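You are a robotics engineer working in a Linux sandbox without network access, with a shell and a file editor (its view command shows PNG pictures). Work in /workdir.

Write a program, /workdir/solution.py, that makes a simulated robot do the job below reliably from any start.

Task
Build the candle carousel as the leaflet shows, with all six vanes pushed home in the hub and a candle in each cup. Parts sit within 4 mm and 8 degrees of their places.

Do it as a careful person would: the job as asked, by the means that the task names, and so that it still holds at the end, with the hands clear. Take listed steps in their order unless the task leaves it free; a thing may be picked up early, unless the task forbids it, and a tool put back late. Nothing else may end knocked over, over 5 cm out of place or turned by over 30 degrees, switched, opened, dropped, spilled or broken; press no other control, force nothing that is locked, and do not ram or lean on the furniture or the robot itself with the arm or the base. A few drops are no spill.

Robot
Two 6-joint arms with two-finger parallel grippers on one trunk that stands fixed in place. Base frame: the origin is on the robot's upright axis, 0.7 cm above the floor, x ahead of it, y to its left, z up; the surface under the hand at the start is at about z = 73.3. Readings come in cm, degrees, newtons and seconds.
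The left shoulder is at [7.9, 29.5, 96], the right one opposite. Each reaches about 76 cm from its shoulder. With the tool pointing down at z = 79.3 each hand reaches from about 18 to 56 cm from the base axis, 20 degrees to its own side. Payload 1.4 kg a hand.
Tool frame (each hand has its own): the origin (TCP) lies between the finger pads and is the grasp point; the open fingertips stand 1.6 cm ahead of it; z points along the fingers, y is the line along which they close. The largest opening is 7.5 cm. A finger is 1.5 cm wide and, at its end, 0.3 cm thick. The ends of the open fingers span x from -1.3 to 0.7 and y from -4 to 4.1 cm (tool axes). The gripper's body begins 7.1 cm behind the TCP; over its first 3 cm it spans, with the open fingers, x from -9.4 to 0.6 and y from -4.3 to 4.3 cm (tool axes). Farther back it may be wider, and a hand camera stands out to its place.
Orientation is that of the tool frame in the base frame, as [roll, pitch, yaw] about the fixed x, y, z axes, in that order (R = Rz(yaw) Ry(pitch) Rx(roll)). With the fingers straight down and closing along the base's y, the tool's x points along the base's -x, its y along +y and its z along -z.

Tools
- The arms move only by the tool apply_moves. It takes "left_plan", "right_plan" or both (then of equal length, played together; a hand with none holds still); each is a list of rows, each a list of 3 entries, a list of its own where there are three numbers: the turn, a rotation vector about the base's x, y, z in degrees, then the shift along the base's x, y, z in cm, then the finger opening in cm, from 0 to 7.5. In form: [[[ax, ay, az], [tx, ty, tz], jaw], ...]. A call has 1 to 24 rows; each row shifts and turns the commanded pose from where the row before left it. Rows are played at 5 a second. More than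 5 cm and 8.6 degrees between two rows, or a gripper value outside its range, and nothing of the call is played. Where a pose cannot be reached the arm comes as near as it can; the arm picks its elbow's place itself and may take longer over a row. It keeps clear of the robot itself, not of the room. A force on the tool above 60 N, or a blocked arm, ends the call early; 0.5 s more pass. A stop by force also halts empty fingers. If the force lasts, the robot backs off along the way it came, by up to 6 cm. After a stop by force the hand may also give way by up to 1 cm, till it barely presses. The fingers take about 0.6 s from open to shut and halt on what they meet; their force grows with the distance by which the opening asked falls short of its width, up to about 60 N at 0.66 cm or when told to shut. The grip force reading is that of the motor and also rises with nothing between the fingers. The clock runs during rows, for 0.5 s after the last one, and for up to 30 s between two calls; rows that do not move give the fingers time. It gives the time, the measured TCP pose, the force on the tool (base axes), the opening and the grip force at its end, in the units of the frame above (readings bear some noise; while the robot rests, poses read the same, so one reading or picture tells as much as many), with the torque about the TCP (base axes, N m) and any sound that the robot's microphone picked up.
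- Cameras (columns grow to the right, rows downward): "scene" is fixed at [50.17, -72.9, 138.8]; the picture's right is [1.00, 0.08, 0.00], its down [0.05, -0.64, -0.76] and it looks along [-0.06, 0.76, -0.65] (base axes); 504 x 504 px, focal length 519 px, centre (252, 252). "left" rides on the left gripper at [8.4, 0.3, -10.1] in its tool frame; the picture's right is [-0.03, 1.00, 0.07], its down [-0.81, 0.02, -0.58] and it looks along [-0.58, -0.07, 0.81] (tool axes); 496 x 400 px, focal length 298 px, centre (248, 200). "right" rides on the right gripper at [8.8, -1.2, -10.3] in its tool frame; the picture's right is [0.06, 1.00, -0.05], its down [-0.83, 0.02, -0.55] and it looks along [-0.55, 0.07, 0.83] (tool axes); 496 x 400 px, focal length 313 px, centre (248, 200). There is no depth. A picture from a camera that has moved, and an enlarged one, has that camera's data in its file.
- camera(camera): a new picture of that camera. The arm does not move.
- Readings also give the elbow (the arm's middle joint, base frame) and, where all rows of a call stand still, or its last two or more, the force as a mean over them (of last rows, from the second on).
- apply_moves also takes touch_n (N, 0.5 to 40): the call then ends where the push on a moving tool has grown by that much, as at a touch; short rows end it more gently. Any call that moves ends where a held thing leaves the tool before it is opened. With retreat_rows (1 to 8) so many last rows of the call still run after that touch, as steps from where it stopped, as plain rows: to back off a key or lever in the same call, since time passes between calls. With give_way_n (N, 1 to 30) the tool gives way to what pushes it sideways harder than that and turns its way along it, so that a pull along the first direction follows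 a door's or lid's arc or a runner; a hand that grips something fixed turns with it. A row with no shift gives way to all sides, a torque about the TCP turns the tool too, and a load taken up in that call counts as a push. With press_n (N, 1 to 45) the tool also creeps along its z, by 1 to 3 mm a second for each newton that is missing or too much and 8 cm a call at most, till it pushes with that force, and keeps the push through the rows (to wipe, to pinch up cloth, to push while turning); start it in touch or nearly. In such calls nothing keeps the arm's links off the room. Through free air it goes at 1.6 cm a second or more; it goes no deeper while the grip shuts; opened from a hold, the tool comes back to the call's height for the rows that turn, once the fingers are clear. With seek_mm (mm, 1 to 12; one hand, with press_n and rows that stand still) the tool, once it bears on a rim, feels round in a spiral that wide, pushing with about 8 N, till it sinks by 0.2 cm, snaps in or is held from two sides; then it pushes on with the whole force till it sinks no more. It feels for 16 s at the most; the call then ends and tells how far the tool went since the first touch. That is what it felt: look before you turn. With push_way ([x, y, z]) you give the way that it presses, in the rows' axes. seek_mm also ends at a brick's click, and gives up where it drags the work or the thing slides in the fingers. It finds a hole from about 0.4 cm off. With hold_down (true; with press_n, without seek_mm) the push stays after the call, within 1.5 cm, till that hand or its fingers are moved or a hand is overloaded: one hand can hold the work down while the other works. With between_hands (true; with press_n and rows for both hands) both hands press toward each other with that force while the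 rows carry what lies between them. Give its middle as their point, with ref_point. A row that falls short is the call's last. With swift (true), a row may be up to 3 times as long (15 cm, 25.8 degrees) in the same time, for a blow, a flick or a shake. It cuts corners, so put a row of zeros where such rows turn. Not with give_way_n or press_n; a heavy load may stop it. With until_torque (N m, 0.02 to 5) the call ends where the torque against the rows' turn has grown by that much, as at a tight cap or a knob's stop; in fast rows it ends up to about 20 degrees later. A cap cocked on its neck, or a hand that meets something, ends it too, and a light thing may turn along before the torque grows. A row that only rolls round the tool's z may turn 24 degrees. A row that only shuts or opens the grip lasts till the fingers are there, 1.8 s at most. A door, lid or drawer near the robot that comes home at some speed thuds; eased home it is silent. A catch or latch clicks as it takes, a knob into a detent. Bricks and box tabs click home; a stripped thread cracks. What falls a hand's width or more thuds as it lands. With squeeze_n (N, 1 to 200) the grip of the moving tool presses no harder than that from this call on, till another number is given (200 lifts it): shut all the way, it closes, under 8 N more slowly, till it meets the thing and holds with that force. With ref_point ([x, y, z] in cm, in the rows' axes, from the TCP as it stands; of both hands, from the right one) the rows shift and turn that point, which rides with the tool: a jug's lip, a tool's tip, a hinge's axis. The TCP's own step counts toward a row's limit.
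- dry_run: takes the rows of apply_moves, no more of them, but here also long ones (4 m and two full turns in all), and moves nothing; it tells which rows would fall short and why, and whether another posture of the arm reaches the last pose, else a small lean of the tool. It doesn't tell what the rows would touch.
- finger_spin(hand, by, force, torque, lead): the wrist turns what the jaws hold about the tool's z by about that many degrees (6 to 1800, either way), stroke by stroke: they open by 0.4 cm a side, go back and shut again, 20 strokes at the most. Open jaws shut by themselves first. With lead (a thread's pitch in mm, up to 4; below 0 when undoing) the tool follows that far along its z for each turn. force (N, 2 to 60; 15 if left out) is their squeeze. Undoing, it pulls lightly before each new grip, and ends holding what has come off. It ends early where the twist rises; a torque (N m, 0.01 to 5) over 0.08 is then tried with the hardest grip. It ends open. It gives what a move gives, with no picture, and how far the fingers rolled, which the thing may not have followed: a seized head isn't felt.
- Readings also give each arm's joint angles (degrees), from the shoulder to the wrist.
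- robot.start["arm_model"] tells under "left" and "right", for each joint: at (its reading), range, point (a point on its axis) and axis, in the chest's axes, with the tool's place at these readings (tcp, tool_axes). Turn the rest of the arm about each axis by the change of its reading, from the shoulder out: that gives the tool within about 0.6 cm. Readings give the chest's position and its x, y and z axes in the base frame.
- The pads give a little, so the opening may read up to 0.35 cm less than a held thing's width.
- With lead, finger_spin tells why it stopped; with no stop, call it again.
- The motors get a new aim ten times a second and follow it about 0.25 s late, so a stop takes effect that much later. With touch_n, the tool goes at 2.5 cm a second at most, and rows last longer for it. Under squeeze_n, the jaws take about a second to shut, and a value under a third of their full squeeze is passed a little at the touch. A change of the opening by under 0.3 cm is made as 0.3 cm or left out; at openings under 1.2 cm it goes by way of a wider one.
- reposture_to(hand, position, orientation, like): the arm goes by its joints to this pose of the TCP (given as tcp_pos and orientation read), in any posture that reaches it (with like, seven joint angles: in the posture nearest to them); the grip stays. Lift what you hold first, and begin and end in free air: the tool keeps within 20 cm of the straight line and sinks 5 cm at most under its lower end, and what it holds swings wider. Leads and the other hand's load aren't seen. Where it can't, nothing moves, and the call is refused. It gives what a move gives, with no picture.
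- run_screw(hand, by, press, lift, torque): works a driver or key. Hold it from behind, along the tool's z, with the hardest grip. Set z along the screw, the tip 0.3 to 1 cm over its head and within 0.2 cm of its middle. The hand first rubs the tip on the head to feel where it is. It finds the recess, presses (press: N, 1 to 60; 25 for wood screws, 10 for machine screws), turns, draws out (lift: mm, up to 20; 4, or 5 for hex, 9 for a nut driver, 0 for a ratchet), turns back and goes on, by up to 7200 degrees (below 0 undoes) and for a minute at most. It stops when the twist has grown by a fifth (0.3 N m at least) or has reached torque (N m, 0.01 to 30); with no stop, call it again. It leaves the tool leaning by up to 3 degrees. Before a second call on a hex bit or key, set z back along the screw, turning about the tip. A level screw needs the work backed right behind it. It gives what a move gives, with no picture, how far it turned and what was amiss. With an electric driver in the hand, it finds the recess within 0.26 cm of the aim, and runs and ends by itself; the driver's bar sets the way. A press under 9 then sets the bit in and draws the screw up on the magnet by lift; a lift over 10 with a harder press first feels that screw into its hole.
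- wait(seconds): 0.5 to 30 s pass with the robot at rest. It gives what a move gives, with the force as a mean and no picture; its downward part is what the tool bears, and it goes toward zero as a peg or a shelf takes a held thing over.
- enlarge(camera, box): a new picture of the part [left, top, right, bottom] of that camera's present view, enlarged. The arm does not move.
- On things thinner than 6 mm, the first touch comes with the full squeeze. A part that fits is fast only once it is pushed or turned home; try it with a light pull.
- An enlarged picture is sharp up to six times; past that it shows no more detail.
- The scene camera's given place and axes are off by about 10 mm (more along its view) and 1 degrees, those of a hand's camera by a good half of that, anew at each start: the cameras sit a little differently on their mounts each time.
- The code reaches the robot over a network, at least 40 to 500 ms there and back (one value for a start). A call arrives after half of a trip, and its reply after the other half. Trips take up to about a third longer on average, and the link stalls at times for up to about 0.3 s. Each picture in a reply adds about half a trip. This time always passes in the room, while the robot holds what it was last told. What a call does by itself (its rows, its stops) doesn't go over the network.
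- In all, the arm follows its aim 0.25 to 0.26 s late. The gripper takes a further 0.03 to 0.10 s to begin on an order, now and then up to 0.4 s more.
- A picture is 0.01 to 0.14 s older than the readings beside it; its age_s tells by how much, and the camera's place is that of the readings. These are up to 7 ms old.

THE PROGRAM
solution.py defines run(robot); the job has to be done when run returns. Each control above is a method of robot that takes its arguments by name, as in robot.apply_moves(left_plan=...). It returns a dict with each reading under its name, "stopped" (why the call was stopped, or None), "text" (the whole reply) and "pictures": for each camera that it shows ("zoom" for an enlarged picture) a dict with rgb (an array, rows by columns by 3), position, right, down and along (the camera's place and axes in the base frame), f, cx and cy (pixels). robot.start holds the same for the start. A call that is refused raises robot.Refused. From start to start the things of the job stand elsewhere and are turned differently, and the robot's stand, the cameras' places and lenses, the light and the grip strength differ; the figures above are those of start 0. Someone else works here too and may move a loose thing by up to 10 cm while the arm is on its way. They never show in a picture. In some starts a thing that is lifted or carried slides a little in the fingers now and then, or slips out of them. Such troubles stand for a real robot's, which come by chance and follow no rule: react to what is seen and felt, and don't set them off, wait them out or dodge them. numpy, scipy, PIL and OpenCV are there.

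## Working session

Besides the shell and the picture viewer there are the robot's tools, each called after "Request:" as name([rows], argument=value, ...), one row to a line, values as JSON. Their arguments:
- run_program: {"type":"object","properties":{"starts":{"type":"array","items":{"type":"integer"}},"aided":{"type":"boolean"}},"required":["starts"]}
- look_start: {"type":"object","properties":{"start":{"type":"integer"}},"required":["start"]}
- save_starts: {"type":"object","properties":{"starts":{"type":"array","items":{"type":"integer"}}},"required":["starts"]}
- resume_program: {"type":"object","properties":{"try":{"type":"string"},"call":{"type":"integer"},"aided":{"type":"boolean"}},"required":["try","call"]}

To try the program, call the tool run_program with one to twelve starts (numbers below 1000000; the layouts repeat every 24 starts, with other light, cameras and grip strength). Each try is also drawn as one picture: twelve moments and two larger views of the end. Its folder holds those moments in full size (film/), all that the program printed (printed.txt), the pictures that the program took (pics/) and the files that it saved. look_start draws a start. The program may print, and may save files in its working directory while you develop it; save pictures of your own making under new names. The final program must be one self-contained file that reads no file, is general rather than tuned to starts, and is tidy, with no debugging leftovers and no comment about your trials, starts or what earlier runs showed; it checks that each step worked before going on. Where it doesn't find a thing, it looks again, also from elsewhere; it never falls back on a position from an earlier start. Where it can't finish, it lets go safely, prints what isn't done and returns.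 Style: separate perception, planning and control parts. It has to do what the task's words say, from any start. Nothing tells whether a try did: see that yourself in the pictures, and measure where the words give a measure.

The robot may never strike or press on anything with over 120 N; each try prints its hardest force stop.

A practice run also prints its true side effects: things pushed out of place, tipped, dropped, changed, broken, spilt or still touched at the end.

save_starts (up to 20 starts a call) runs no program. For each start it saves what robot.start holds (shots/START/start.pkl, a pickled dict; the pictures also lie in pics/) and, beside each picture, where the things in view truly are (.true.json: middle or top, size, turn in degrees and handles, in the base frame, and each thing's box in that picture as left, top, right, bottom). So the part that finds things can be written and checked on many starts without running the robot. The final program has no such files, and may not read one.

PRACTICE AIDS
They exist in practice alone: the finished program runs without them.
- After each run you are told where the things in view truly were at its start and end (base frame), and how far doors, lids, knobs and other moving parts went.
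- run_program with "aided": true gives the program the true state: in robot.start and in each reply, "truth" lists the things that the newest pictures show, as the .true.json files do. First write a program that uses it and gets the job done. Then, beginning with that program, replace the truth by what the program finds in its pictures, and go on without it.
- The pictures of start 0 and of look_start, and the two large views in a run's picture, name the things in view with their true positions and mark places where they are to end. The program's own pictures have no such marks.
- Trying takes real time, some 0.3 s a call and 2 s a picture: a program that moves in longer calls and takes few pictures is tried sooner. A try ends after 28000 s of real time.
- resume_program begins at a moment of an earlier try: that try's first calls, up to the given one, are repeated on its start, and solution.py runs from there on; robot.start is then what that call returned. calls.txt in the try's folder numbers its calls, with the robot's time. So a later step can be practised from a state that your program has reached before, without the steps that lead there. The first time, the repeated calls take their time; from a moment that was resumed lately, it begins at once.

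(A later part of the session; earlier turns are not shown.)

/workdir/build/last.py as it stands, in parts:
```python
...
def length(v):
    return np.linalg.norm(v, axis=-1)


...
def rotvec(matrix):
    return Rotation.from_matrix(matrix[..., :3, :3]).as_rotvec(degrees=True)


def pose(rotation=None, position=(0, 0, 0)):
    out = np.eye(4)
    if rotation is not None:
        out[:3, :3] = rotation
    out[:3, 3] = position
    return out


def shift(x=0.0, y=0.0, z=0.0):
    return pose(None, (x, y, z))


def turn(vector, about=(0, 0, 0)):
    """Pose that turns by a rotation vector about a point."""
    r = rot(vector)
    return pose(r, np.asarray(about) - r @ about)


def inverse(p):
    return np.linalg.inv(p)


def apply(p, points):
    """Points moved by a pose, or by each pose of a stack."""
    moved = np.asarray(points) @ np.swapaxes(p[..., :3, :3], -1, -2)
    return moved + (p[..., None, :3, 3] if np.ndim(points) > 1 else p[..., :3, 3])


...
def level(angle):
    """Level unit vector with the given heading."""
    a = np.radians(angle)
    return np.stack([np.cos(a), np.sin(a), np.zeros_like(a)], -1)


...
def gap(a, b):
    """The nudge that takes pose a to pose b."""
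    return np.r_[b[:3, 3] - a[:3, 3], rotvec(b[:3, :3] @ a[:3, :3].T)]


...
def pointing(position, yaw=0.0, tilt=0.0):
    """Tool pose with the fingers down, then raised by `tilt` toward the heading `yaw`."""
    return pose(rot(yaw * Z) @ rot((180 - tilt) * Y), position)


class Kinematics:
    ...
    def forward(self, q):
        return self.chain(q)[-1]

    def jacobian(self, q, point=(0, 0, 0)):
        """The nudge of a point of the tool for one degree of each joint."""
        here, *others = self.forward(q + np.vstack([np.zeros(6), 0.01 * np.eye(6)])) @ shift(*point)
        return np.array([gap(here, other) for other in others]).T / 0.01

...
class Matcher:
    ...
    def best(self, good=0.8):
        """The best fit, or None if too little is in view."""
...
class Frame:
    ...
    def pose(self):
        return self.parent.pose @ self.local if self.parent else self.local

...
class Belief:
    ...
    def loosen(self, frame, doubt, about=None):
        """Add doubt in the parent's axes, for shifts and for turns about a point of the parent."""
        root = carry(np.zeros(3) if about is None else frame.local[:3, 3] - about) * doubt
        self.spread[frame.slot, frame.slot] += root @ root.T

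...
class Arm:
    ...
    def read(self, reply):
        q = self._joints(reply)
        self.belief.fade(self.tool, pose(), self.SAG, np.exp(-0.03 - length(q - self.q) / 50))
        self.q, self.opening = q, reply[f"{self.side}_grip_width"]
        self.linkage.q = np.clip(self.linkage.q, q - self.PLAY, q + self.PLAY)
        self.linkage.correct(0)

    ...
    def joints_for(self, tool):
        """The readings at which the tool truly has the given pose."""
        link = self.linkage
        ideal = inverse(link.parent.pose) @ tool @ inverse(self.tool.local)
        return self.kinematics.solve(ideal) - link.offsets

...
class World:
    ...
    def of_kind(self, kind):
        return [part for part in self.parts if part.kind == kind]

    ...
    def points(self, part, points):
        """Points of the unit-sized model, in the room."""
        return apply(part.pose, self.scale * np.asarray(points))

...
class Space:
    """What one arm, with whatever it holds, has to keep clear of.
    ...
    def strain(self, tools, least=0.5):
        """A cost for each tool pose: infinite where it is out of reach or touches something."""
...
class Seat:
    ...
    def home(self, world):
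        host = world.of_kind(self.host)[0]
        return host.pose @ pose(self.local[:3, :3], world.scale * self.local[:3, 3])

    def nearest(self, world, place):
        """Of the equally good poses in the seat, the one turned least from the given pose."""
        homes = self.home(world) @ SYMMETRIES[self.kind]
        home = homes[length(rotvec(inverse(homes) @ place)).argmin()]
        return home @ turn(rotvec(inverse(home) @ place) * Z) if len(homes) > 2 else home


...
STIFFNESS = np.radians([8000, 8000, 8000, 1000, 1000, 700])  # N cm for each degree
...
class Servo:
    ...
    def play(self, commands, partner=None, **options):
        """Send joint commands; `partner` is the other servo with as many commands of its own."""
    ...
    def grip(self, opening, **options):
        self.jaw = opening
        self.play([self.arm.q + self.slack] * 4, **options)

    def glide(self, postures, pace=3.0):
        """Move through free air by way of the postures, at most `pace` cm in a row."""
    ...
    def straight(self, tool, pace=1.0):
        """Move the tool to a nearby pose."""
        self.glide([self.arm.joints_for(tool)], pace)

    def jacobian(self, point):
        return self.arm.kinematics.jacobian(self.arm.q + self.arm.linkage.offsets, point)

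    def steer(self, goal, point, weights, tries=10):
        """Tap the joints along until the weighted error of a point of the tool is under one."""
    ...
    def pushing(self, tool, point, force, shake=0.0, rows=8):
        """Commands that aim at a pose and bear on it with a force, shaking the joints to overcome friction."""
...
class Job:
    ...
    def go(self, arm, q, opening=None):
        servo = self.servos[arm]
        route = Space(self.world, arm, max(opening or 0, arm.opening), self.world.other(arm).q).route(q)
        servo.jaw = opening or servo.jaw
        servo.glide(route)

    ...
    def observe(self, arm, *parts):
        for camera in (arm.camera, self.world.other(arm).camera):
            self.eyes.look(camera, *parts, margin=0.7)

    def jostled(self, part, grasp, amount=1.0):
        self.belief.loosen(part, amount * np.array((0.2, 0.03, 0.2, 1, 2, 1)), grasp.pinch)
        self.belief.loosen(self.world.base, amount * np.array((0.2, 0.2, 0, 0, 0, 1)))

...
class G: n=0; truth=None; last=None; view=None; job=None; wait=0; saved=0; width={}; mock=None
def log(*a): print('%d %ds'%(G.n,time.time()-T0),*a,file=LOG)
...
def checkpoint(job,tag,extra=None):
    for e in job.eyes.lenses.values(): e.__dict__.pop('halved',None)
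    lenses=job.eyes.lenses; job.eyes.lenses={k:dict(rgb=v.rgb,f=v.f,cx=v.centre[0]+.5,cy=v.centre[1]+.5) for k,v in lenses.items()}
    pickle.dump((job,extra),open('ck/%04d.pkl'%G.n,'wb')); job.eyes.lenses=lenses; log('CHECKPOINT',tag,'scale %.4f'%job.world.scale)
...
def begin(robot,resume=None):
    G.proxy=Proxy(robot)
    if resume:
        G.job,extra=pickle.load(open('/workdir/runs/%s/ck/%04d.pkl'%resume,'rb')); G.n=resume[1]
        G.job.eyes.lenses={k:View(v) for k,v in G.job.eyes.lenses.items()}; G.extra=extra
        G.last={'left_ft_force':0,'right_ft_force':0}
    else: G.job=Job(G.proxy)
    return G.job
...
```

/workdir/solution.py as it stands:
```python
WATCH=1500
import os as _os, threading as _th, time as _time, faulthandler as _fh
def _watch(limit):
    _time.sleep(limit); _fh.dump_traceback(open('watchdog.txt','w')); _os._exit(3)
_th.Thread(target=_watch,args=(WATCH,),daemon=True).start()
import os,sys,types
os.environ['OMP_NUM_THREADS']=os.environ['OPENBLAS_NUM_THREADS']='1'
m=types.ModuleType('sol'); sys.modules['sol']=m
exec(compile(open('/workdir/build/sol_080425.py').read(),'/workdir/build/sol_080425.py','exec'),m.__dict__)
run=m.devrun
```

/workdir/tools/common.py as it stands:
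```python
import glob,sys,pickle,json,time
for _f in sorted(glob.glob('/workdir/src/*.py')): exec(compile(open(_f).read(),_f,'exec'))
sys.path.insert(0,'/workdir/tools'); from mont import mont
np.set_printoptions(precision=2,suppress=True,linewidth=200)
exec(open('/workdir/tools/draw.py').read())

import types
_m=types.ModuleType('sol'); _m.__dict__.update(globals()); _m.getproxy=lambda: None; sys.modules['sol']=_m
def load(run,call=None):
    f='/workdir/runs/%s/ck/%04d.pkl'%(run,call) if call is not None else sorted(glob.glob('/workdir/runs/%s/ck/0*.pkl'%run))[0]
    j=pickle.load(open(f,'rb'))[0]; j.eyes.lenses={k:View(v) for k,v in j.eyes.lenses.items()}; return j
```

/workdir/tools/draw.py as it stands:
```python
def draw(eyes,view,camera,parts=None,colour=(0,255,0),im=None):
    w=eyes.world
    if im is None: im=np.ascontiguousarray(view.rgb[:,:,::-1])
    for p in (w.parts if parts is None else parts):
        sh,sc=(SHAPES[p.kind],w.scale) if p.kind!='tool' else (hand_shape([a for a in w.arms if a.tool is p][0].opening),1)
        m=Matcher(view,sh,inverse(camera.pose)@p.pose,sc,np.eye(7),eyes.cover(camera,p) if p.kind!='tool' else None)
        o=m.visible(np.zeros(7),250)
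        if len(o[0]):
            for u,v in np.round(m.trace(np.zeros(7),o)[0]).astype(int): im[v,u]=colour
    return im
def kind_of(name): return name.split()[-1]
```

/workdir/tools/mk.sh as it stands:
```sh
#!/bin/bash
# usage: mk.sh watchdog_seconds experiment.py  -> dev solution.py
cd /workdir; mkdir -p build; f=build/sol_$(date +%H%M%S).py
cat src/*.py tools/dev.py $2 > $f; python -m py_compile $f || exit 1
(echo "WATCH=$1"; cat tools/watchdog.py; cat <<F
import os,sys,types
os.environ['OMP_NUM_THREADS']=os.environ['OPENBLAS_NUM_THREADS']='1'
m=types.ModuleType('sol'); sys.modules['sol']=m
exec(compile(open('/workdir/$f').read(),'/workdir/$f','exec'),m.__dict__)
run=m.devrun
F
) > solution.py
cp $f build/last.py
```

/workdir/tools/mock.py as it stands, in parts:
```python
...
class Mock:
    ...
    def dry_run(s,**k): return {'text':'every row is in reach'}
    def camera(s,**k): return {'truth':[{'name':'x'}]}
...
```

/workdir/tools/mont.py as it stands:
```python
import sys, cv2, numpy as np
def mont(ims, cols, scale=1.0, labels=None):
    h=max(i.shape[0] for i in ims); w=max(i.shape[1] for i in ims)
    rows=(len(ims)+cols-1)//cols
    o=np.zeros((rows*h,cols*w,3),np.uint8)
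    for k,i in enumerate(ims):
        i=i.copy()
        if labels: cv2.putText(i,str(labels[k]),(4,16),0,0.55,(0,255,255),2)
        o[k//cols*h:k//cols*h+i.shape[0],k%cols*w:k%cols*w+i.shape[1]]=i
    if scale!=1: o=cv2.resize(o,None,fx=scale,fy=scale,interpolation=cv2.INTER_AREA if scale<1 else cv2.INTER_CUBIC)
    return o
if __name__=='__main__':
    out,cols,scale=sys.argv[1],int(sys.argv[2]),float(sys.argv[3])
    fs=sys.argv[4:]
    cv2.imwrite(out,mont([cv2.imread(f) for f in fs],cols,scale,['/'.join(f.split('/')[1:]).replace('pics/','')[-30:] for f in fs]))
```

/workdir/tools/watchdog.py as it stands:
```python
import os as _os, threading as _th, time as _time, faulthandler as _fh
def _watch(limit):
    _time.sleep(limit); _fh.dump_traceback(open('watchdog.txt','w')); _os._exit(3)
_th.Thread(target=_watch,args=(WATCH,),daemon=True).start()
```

```bash
cd /workdir; cut -c1-320 runs/021_start5/log.txt | grep -v "see .* True q\(0.[89].\|1.00\) n[0-9]* s[0-9] " | head -40
```

```text
354 147s vane in tool [ 0.17  0.78 -0.18] [ 2.98 -0.    0.45]
355 154s 3 [0, 0, 0] [0.65 0.05 0.06] [-0.56  0.33  0.22] holder [0.   0.05 0.05] [0.5, 2.9, -0.3] [-0.4, -2.1, -0.3]
356 161s 7 [0, 0, 0] [0.51 0.12 0.11] [-0.32  0.5   0.17] holder [0.   0.02 0.05] [5.9, 3.9, -0.1] [-6.9, -7.4, -1.5]
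357 169s 7 [4, 0, 0] [0.46 0.18 0.18] [ 3.24  0.04 -0.3 ] holder [0.03 0.03 0.  ] [2.0, 4.0, -2.2] [-4.3, -5.4, 2.2]
358 176s 7 [-4, 0, 0] [0.43 0.04 0.12] [-2.92  0.05  0.17] holder [0.   0.04 0.01] [4.7, 5.0, 1.5] [-8.2, -5.8, -2.2]
359 183s 7 [0, 3, 0] [ 0.38  0.19 -0.05] [-0.91  2.91 -0.25] holder [0.06 0.07 0.16] [-3.3, 5.5, -3.1] [-4.9, -5.6, 0.5]
360 190s 7 [0, -3, 0] [0.3  0.18 0.23] [-0.65 -1.31  0.4 ] holder [0.27 0.51 0.31] [4.5, 7.2, -0.9] [-7.3, -9.0, -2.5]
361 197s 7 [0, 0, 3] [0.35 0.02 0.03] [0.44 0.   2.61] holder [0.2  0.33 0.22] [7.6, 4.1, 2.4] [-3.4, -3.6, 0.5]
362 204s 7 [0, 0, -3] [ 0.35  0.21 -0.06] [-0.12  0.26 -1.93] holder [0.19 0.28 0.24] [3.4, 6.2, -1.9] [-5.8, -4.5, -0.8]
363 211s 7 [0, 0, 0] [ 0.32  0.   -0.06] [ 0.28  0.44 -0.51] holder [0.28 0.23 0.24] [4.9, 5.3, 0.7] [-7.1, -5.7, -3.4]
364 218s 11 [0, 0, 0] [0.08 0.12 0.04] [ 0.59  0.67 -0.21] holder [0.12 0.19 0.23] [6.0, 7.4, -0.2] [-6.1, -6.7, -0.1]
367 228s     see left hub True q0.90 n241 s13 [ 0.1   0.2   0.28 -0.02 -1.04  0.26]
367 228s [ 0.88  0.01 -0.02]
367 228s CHECKPOINT pushed scale 1.0231
368 229s [('carousel turntable', [45.1, 0.6, 87.5], -177.0, 1), ('carousel post', [44.6, 7.7, 84.5], 164.0, 0), ('carousel post', [45.5, -6.5, 84.5], -129.0, 0), ('carousel bridge', [45.0, 0.6, 92.0], 94.0, 0), ('vane hub', [45.1, 0.5, 97.4], 107.0, 2), ('carousel vane', [39.6, -5.3, 96.2], -134.0, 1), ('carousel leafl
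368 229s END cpu 1 wait 82
```

```bash
cd /workdir && grep "see" runs/021_start5/log.txt; tail -32 runs/020_start5/log.txt | grep "see "; python - <<'E'
import cv2,glob,numpy as np
im=cv2.imread(glob.glob('/workdir/shots/5/pics/*scene.png')[0])
print(im.shape)
E
ls v | head -40; ls runs/00[1-4]*/pics | head -30
```

```text
366 227s     see right hub True q0.94 n145 s8 [ 0.05  0.35  0.78 -1.82  1.59 -0.37]
366 227s     see right vane True q0.89 n153 s0 [ 0.01  0.   -0.04  0.    0.11  0.32]
367 228s     see left hub True q0.90 n241 s13 [ 0.1   0.2   0.28 -0.02 -1.04  0.26]
367 228s     see left vane True q0.96 n56 s6 [ 0.02  0.01  0.02 -0.24  0.1   0.68]
360 258s     see left vane True q0.94 n56 s5 [-0.01  0.05  0.05 -0.22  0.07  0.36]
362 266s     see right hub True q0.96 n142 s1 [-0.11  0.08  0.16 -0.32  0.65 -0.46]
362 266s     see right vane True q0.89 n154 s0 [ 0.   -0.01  0.04  0.03  0.08  0.18]
363 267s     see left hub True q0.91 n254 s14 [-0.16 -0.01  0.12 -0.12 -0.69 -0.4 ]
363 267s     see left vane True q0.93 n56 s3 [-0.01  0.04  0.04 -0.38 -0.01  0.2 ]
365 275s     see right hub True q0.96 n145 s1 [-0.08  0.1   0.15 -0.46  0.65 -0.53]
365 275s     see right vane True q0.91 n154 s0 [ 0.   -0.01  0.03 -0.03  0.13  0.18]
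366 276s     see left hub True q0.91 n254 s35 [-0.28 -0.05  0.16 -0.21 -0.36 -0.71]
366 276s     see left vane True q0.93 n56 s5 [-0.04  0.05  0.04 -0.47 -0.19  0.03]
(504, 504, 3)
a.png
b.png
dims.pkl
kin.pkl
runs/002_start1/pics:
000_left.json
000_left.png
000_right.json
000_right.png
000_scene.json
000_scene.png

runs/004_start1/pics:
000_left.json
000_left.png
000_right.json
000_right.png
000_scene.json
000_scene.png
001_zoom.json
001_zoom.png
002_zoom.json
002_zoom.png
003_zoom.json
003_zoom.png
004_zoom.json
004_zoom.png
005_zoom.json
005_zoom.png
006_zoom.json
006_zoom.png
007_zoom.json
007_zoom.png
008_zoom.json
```

```bash
cd /workdir && python tools/mont.py v/a.png 4 0.8 $(ls runs/004_start1/pics/*zoom.png | head -8)
```

```text
(no output)
```

View /workdir/v/a.png

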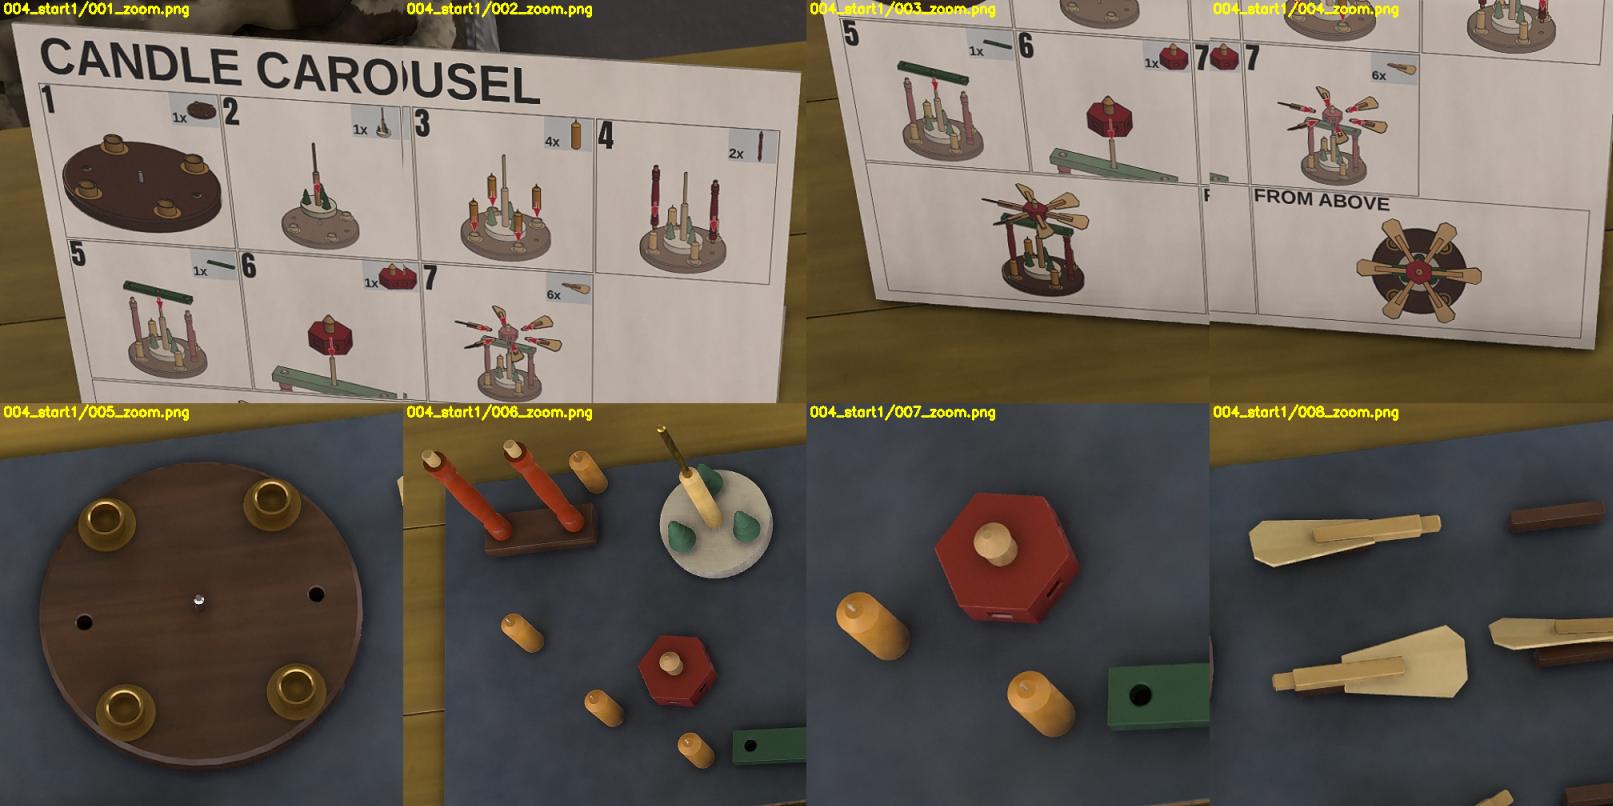

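```bash
cd /workdir && cat > /tmp/exp.py <<'E'
import re
def experiment(robot):
    j=begin(robot,('020_start5',354)); w=j.world; L,R=w.arms; hub=w.of_kind('hub')[0]; v,g,h,s,hg=G.extra
    sl,sr=j.servos[L],j.servos[R]; tip=v.local[:3,3]
    def place(b): return s.nearest(w,h)@shift(b)
    way=-place(0)[:3,0]
    def cmd(a,T,p,F):
        q=a.joints_for(T); return a.kinematics.forward(q+a.kinematics.jacobian(q+a.linkage.offsets,p)[:3].T@F*180/np.pi/STIFFNESS)
    def rows(sv,Ts): 
        Ts=[sv.sent]+Ts; return [[gap(a,b)[3:].tolist(),gap(a,b)[:3].tolist(),1.0] for a,b in zip(Ts,Ts[1:])]
    Fs=(0,10,15,20,25,30,40); sp=Space(w,L,3.5,R.q,[hub]); best=(0,)
    for tilt in (30,40,50,60,70,80):
        o=[]
        for yaw in range(-135,0,15):
            T=pointing(w.points(hub,3.4*Z),yaw,tilt)@shift(*-hg.pinch)
            if not np.isfinite(sp.strain(T[None],0.1)[0]): o.append(' --'); continue
            t=robot.dry_run(left_plan=rows(sl,[cmd(L,T,hg.pinch,-f*way) for f in Fs]),right_plan=rows(sr,[cmd(R,R.tool.pose,tip,f*way) for f in Fs]))['text']
            r=[int(x) for x in re.findall(r'row (\d)',t)]; f=Fs[min(r)-2] if r and min(r)>1 else (0 if r else 40); o.append('%2d%s'%(f,'a' if 'other arm' in t else ' '))
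            if f>best[0] and np.isfinite(sp.strain(T[None],0.5)[0]): best=f,T,yaw,tilt
        log(tilt,' '.join(o))
    log(best[0],best[2:]); loc=inverse(hub.pose)@best[1]
    sl.grip(3.5); sl.straight(shift(z=2.5)@L.tool.pose); j.go(L,L.joints_for(shift(z=2.5)@best[1]),3.5); w.belief.loosen(hub,(.2,.2,.02,1,1,5))
    j.observe(L,hub); sl.straight(hub.pose@loc); j.observe(L,hub)
    sl.steer(hub.pose@loc,hg.pinch,np.diag([8,8,8,.3,.3,.3]),4); sl.grip(0,squeeze_n=200); sr.grip(0,squeeze_n=200)
    w.belief.loosen(hub,(.2,.2,.02,1,1,5)); j.observe(L,hub,v); log(apply(inverse(place(0)),v.pose[:3,3]))
    checkpoint(j,'regripped',(v,g,h,s,hg)); TL=L.tool.pose; left=0.95
    for f in (4,10,14,18,22,26,30,35):
        sr.play(sr.pushing(place(max(0,left-.2)-0.04*f)@inverse(v.local),tip,f*way,1.2),(sl,sl.pushing(shift(*-0.04*f*way)@TL,hg.pinch,-f*way-0.2*f*Z,1.2)))
        w.belief.loosen(hub,(.3,.3,.1,2,2,3)); j.jostled(v,g,1); [w.belief.loosen(a.tool,(.2,.2,.2,.5,.5,.5)) for a in w.arms]; j.observe(R,hub,v)
        rel=inverse(place(0))@v.pose; left=rel[0,3]; log('F',f,rel[:3,3],rotvec(rel),'holder',gap(TL,L.tool.pose)[:3],G.last['left_ft_force'],G.last['right_ft_force'])
        if left<0.1: break
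    sr.play(sr.pushing(shift(*-0.04*f*way)@R.tool.pose,tip,0*way,1),(sl,sl.pushing(TL,hg.pinch,0*way,1)))
    checkpoint(j,'pushed',(v,g,h,s,hg))
    G.proxy.camera(camera='left'); log([(x['name'],x['centre'],x['yaw'],x['tilt']) for x in G.truth if x.get('centre',[0,0,0])[2]>83])
E
tools/mk.sh 1500 /tmp/exp.py; timeout 200 python tools/mock.py /workdir/build/last.py
```

```text
 "/workdir/build/last.py", line 1458, in go
    route = Space(self.world, arm, max(opening or 0, arm.opening), self.world.other(arm).q).route(q)
  File "/workdir/build/last.py", line 1178, in route
    raise Trouble(f"the {self.arm.side} arm does not reach")
sol.Trouble: the left arm does not reach

rows 20 pics 0
```

Request:
resume_program(try="020_start5", call=354, aided=true)

```text
start 5: the program ran to its end; ended at 535 s after 39 calls; force stops 0; side effects: fir hub is still touched; fir vane0 is still touched; picture: runs/022_start5/film.png
truly, at the start (base frame, cm): carousel turntable middle [46.9, 18.3, 85.4], turned -168.0 degrees; carousel post middle [49.3, 36.3, 84.4], turned -168.0 degrees; carousel post middle [49.7, 30.4, 84.4], turned -115.0 degrees; carousel bridge middle [30.1, 4.9, 76.4], turned 94.0 degrees; vane hub middle [35.2, 18.2, 78.3], turned 178.0 degrees; carousel vane middle [29.7, -17.2, 76.5], turned -84.0 degrees; carousel vane middle [25.2, -3.4, 75.7], turned 83.0 degrees; carousel vane middle [49.0, -16.7, 76.5], turned 107.0 degrees; carousel vane middle [31.6, -32.0, 76.6], turned -60.0 degrees; carousel vane middle [39.5, -36.1, 76.5], turned -84.0 degrees; carousel vane middle [52.6, -35.9, 77.5], turned -92.0 degrees; carousel candle middle [29.5, 42.0, 77.7], turned 107.0 degrees; carousel candle middle [52.3, 38.3, 78.6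], turned -155.0 degrees; carousel candle middle [27.3, 15.8, 78.6], turned -37.0 degrees; carousel candle middle [53.9, 28.1, 78.6], turned -73.0 degrees; carousel project board middle [41.8, -0.2, 76.2], turned -86.0 degrees
truly, at the end (base frame, cm): carousel turntable middle [44.6, 0.1, 87.5], turned 177.0 degrees; carousel post middle [44.1, 7.2, 84.5], turned 164.0 degrees; carousel post middle [44.9, -7.0, 84.5], turned -129.0 degrees; carousel bridge middle [44.5, 0.1, 92.0], turned 93.0 degrees; vane hub middle [44.6, 0.1, 97.3], turned 108.0 degrees; carousel vane middle [39.2, -5.8, 96.0], turned -132.0 degrees; carousel vane middle [25.2, -3.4, 75.7], turned 83.0 degrees; carousel vane middle [49.0, -16.6, 76.5], turned 107.0 degrees; carousel vane middle [31.5, -32.0, 76.6], turned -61.0 degrees; carousel vane middle [39.5, -36.1, 76.5], turned -84.0 degrees; carousel vane middle [52.6, -36.1, 77.4], turned -92.0 degrees; carousel candle middle [29.5, 42.0, 77.7], turned 107.0 degrees; carousel candle middle [52.3, 38.4, 78.6], turned -155.0 degrees; carousel candle middle [27.3, 15.8, 78.6], turned -37.0 degrees; carousel candle middle [53.9, 28.1, 78.6], turned -73.0 degrees; carousel base middle [44.5, 0.1, 77.5], turned -86.0 degrees
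^^^^^^^^^^^^^^^^^^^^^^^^^^^^^^^^^^^^^^^^^^^^^^^^^^^^^^^^^^^^^^^^^^^^^^^^^^^^^^^^^^^^^^^^^^^^^^^^^^^^^^^^^^^^^^^^^^^^^^^^^^
  File "/workdir/build/sol_081348.py", line 1379, in play
    raise Trouble(f"the {self.arm.side} arm was stopped on its way")
sol.Trouble: the right arm was stopped on its way
```

```bash
cd /workdir; cut -c1-320 runs/022_start5/log.txt | grep -v "see .* True q\(0.[89].\|1.00\) n[0-9]* s[0-9] " | head -40
```

```text
354 0s 30  --  --  --  --  --  --  --  --  --
354 0s 40  --  --  --  --  --  --  --  --  --
354 2s 50  --  -- 15a 15a 10a  --  --  --  --
354 3s 60  --  -- 40  15a 15a 10a  --  --  --
354 4s 70  --  -- 20a 20a 40  40   --  --  --
354 6s 80  --  -- 20  25  40  40  40  40   --
354 6s 40 (-105, 60)
355 8s    grip 3.5 3.47 0.1
356 11s    glide left 1 [ 44.65   0.62 101.63] q [-25.  42.  45.  78. -47.  67.] err [-0.03 -0.08  0.42 -0.4  -0.11  0.02]
357 14s    glide left 1 [ 44.69   0.64 101.46] q [-22.  45.  44.  82. -58.  77.] err [ 0.08  0.48  0.51 -0.22 -0.48  0.31]
360 18s    glide left 1 [44.69  0.66 98.25] q [-22.  42.  56.  72. -58.  77.] err [ 0.02  0.06 -0.32  0.74 -0.15 -0.04]
361 19s     see left hub True q0.86 n187 s16 [ 0.14 -0.23  0.14  0.28 -0.06  0.25]
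362 20s    steer 0 True 0.8->0.8 [ 0.04 -0.07 -0.05  0.23  0.25  0.12]
363 23s    grip 0 1.46 55.8
364 26s    grip 0 0.98 34.3
366 28s [ 1.03 -0.01  0.03]
366 28s CHECKPOINT regripped scale 1.0230
369 37s F 4 [1.02 0.   0.02] [-1.36 -0.6  -0.61] holder [0.09 0.04 0.02] [3.2, 2.2, 0.6] [-1.6, -3.9, -0.6]
372 48s F 10 [ 1.01 -0.02 -0.  ] [-0.32 -0.95 -1.61] holder [ 0.1  -0.03  0.03] [3.6, 8.8, 0.9] [-9.9, -10.9, -2.1]
375 58s F 14 [ 0.95 -0.02 -0.02] [ 0.33 -1.02 -0.66] holder [ 0.05 -0.    0.01] [10.9, 10.3, 3.7] [-15.9, -13.9, -2.9]
376 63s   TEXT None ['right hand out of reach, approached as far as the arm can: row 4 (row 4: the arm would meet the other arm; short by 1.1 cm and 2.0 degrees)']
376 63s Traceback (most recent call last):
  File "/workdir/build/sol_081348.py", line 1698, in devrun
    try: experiment(robot)
         ~~~~~~~~~~^^^^^^^
  File "/workdir/build/sol_081348.py", line 1728, in experiment
    sr.play(sr.pushing(place(max(0,left-.2)-0.04*f)@inverse(v.local),tip,f*way,1.2),(sl,sl.pushing(shift(*-0.04*f*way)@TL,hg.pinch,-f*way-0.2*f*Z,1.2)))
    ~~~~~~~^^^^^^^^^^^^^^^^^^^^^^^^^^^^^^^^^^^^^^^^^^^^^^^^^^^^^^^^^^^^^^^^^^^^^^^^^^^^^^^^^^^^^^^^^^^^^^^^^^^^^^^^^^^^^^^^^^^^^^^^^^^^^^^^^^^^^^^^^^^^^
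  File "/workdir/build/sol_081348.py", line 1379, in play
    raise Trouble(f"the {self.arm.side} arm was stopped on its way")
sol.Trouble: the right arm was stopped on its way

376 63s END cpu 2 wait 56
```

```bash
cd /workdir && python - <<'E'
s=open('/tmp/exp.py').read()
s=s.replace("Fs=(0,10,15,20,25,30,40)","Fs=list(range(0,42,2))").replace("(30,40,50,60,70,80)","(50,60,70,80,90)").replace("range(-135,0,15)","range(-120,1,15)")
s=s.replace("cmd(L,T,hg.pinch,-f*way)","cmd(L,shift(*-0.04*f*way)@T,hg.pinch,-f*way)").replace("cmd(R,R.tool.pose,tip,f*way)","cmd(R,shift(*0.04*f*way)@R.tool.pose,tip,f*way)").replace("-f*way-0.2*f*Z","-f*way").replace(r"row (\d)'",r"row (\d+)'")
s=s.replace("if f>best[0] and","if f>=best[0] and yaw<-40 and").replace("(4,10,14,18,22,26,30,35)","(6,12,16,20,24,28,32,36,40)")
open('/tmp/exp.py','w').write(s)
E
tools/mk.sh 1500 /tmp/exp.py; timeout 200 python tools/mock.py /workdir/build/last.py
```

```text
rows 123 pics 8
```

Request:
resume_program(try="020_start5", call=354, aided=true)

```text
start 5: the program ran to its end; ended at 548 s after 50 calls; force stops 0; side effects: fir hub is still touched; fir vane0 is still touched; picture: runs/023_start5/film.png
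truly, at the start (base frame, cm): carousel turntable middle [46.9, 18.3, 85.4], turned -168.0 degrees; carousel post middle [49.3, 36.3, 84.4], turned -168.0 degrees; carousel post middle [49.7, 30.4, 84.4], turned -115.0 degrees; carousel bridge middle [30.1, 4.9, 76.4], turned 94.0 degrees; vane hub middle [35.2, 18.2, 78.3], turned 178.0 degrees; carousel vane middle [29.7, -17.2, 76.5], turned -84.0 degrees; carousel vane middle [25.2, -3.4, 75.7], turned 83.0 degrees; carousel vane middle [49.0, -16.7, 76.5], turned 107.0 degrees; carousel vane middle [31.6, -32.0, 76.6], turned -60.0 degrees; carousel vane middle [39.5, -36.1, 76.5], turned -84.0 degrees; carousel vane middle [52.6, -35.9, 77.5], turned -92.0 degrees; carousel candle middle [29.5, 42.0, 77.7], turned 107.0 degrees; carousel candle middle [52.3, 38.3, 78.6], turned -155.0 degrees; carousel candle middle [27.3, 15.8, 78.6], turned -37.0 degrees; carousel candle middle [53.9, 28.1, 78.6], turned -73.0 degrees; carousel project board middle [41.8, -0.2, 76.2], turned -86.0 degrees
truly, at the end (base frame, cm): carousel turntable middle [44.5, 0.1, 87.5], turned 176.0 degrees; carousel post middle [44.1, 7.3, 84.5], turned 164.0 degrees; carousel post middle [45.0, -6.9, 84.5], turned -129.0 degrees; carousel bridge middle [44.4, 0.1, 92.0], turned 94.0 degrees; vane hub middle [44.3, 0.0, 97.3], turned 106.0 degrees; carousel vane middle [39.3, -5.2, 96.0], turned -133.0 degrees; carousel vane middle [25.2, -3.4, 75.7], turned 83.0 degrees; carousel vane middle [49.0, -16.6, 76.5], turned 107.0 degrees; carousel vane middle [31.5, -32.0, 76.6], turned -61.0 degrees; carousel vane middle [39.5, -36.1, 76.5], turned -84.0 degrees; carousel vane middle [52.6, -36.1, 77.4], turned -92.0 degrees;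 carousel candle middle [29.5, 42.0, 77.7], turned 107.0 degrees; carousel candle middle [52.3, 38.4, 78.6], turned -155.0 degrees; carousel candle middle [27.3, 15.8, 78.6], turned -37.0 degrees; carousel candle middle [53.9, 28.1, 78.6], turned -73.0 degrees; carousel base middle [44.7, 0.2, 77.5], turned -86.0 degrees
^^^^^^^^^^^^^^^^^^^^^^^^^^^^^^^^^^^^^^^^^^^^^^^^^^^^^^^^^^^^^^^^^^^^^^^^^^^^^^^^^^^^^^^^^^^^^^^^^^^^^^^^^^^^^^^^^^^^^^^^^^
  File "/workdir/build/sol_081907.py", line 1379, in play
    raise Trouble(f"the {self.arm.side} arm was stopped on its way")
sol.Trouble: the right arm was stopped on its way
```

```bash
cd /workdir; cut -c1-320 runs/023_start5/log.txt | grep -v "see .* True q\(0.[89].\|1.00\) n[0-9]* s[0-9] " | head -40
```

```text
354 2s 50  -- 14a 14a 10a  --  --  --  --  --
354 3s 60  -- 40  16a 16a 40   --  --  --  --
354 5s 70  -- 20a 36  22a 40   --  --  --  --
354 7s 80  -- 20a 20a 40  40  40  40   --  --
354 9s 90  --  -- 26  40  40  40  40   --  --
354 9s 40 (-45, 90)
355 11s    grip 3.5 3.47 0.0
356 14s    glide left 1 [ 44.67   0.59 101.48] q [-25.  42.  45.  78. -47.  67.] err [-0.03 -0.18  0.22 -0.2  -0.01  0.02]
358 25s    glide left 3 [ 44.     0.6  100.12] q [-33.  12. 135. -53. -10.   1.] err [ 0.02 -0.38  0.21 -0.26 -0.27 -0.12]
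359 26s     see left hub True q0.85 n237 s11 [ 0.18  0.35  0.17 -0.36 -0.3   0.66]
361 30s    glide left 1 [43.83  0.48 97.86] q [-33.  16. 137. -59. -11.   2.] err [ 0.1  -0.3   0.32 -0.43  0.15 -0.19]
365 34s    steer 2 True 1.1->1.3 [-0.06  0.12 -0.07 -0.15  0.12  0.19]
366 37s    grip 0 1.46 55.5
367 41s    grip 0 0.98 34.9
369 43s [ 1.09 -0.    0.05]
369 43s CHECKPOINT regripped scale 1.0221
372 51s F 6 [ 0.98 -0.03  0.01] [-0.89 -0.3  -0.55] holder [0.13 0.06 0.03] [2.8, 5.1, 0.5] [-4.6, -4.9, -0.1]
375 60s F 12 [ 0.98 -0.04  0.  ] [-1.02 -0.72 -0.7 ] holder [0.1  0.05 0.02] [8.4, 8.7, 0.5] [-10.7, -10.5, -1.2]
378 70s F 16 [ 0.98 -0.03 -0.01] [-0.7  -1.08 -0.61] holder [0.12 0.11 0.03] [13.4, 12.7, 0.5] [-16.2, -16.7, -1.1]
381 79s F 20 [ 0.3  -0.03 -0.06] [-0.89 -2.28  0.14] holder [-0.17 -0.24  0.07] [16.2, 15.6, -0.3] [-16.6, -16.5, -0.7]
382 84s   TEXT stopped in row 4 (right hand): the arm was blocked; the commanded pose is now the measured one ['stops so far: 1', 'stopped in row 4 (right hand): the arm was blocked; the commanded pose is now the measured one']
382 84s Traceback (most recent call last):
  File "/workdir/build/sol_081907.py", line 1698, in devrun
    try: experiment(robot)
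         ~~~~~~~~~~^^^^^^^
  File "/workdir/build/sol_081907.py", line 1728, in experiment
    sr.play(sr.pushing(place(max(0,left-.2)-0.04*f)@inverse(v.local),tip,f*way,1.2),(sl,sl.pushing(shift(*-0.04*f*way)@TL,hg.pinch,-f*way,1.2)))
    ~~~~~~~^^^^^^^^^^^^^^^^^^^^^^^^^^^^^^^^^^^^^^^^^^^^^^^^^^^^^^^^^^^^^^^^^^^^^^^^^^^^^^^^^^^^^^^^^^^^^^^^^^^^^^^^^^^^^^^^^^^^^^^^^^^^^^^^^^^^^
  File "/workdir/build/sol_081907.py", line 1379, in play
    raise Trouble(f"the {self.arm.side} arm was stopped on its way")
sol.Trouble: the right arm was stopped on its way

382 84s END cpu 4 wait 73
```

```bash
cd /workdir
cat > /tmp/t.py <<'E'
exec(open('/workdir/tools/common.py').read())
j,(v,g,h,s,hg)=pickle.load(open('runs/023_start5/ck/0369.pkl','rb')); w=j.world; L,R=w.arms; way=-s.home(w)[:3,0]
for f in (20,23.3):
  for a,p,sg in ((R,v.local[:3,3],1),(L,hg.pinch,-1)):
    q=a.joints_for(shift(*sg*(0.04*f+0.2*(sg>0))*way)@a.tool.pose)+a.kinematics.jacobian(a.q,p)[:3].T@way*sg*f*180/np.pi/STIFFNESS
    d=gap(a.kinematics.forward(a.q),a.kinematics.forward(q)); print(f,a.side,q-a.q,length(d[:3]),length(d[3:]))
E
timeout 60 python /tmp/t.py
cat > /tmp/exp.py <<'E'
def experiment(robot):
    j=begin(robot); w=j.world; L,R=w.arms; sl,sr=j.servos[L],j.servos[R]
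    def test(name,TL,TR,way,step=2.5):
        # the right gripper holds the left one's shut fingers; then both push along way
        sl.jaw=0; sr.jaw=5
        sl.glide([L.joints_for(TL)]); sr.glide([R.joints_for(TR@shift(z=-6))]); sr.glide([R.joints_for(TR)]); sr.grip(0)
        a,b=L.tool.pose,R.tool.pose; log(name)
        for f in np.arange(15,56,step):
            cl,cr=sl.pushing(a,np.zeros(3),f*way,0,3),sr.pushing(b,np.zeros(3),-f*way,0,3)
            if f==15: cl,cr=sl.pushing(a,np.zeros(3),f*way,0,8),sr.pushing(b,np.zeros(3),-f*way,0,8)
            stop=False; q0=L.q,R.q
            try: sl.play(cl,(sr,cr))
            except Trouble: stop=True
            o=[]
            for arm,c,q in ((L,cl,q0[0]),(R,cr,q0[1])):
                q=q if stop else arm.q; d=gap(arm.kinematics.forward(q),arm.kinematics.forward(c[-1])); o+=[(c[-1]-q).round(),'%.1fcm %.0fdeg F%.0f'%(length(d[:3]),length(d[3:]),length(G.last[arm.side+'_ft_force']))]
            if stop or f%5==0: log(f,*o,gap(a,L.tool.pose)[:3].round(1),gap(b,R.tool.pose)[:3].round(1))
            if stop: break
        sl.play(sl.pushing(a,np.zeros(3),0*way),(sr,sr.pushing(b,np.zeros(3),0*way))); sr.grip(5); sr.glide([R.joints_for(TR@shift(z=-8))])
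    c=np.array([44,0,110.])
    test('facing',pointing(c,-75,88)@turn(-63*Z)@shift(z=0.5),pointing(c,75,80)@shift(z=0.5),level(-75))
    test('pulling',pointing(c,-75,88)@turn(-63*Z)@shift(z=0.5),pointing(c,75,80)@shift(z=0.5),-level(-75))
    test('across',pointing(c,-75,88)@turn(-63*Z)@shift(z=0.5),pointing(c,75,80)@shift(z=0.5),-level(-30))
E
tools/mk.sh 900 /tmp/exp.py
```

```text
20 right [  1.12   2.31  -5.87 -24.18   2.13   0.26] 13.58885212980886 27.880441064121275
20 left [ -8.37  -0.26   1.01   1.17 -18.88  -6.95] 13.074703868465447 28.18409076186684
23.3 right [  1.3    2.62  -6.77 -28.18   2.49   0.3 ] 15.760060002879019 32.48873525516471
23.3 left [ -9.77  -0.3    1.17   1.36 -22.    -8.1 ] 15.177050214738394 32.85951182117798
```

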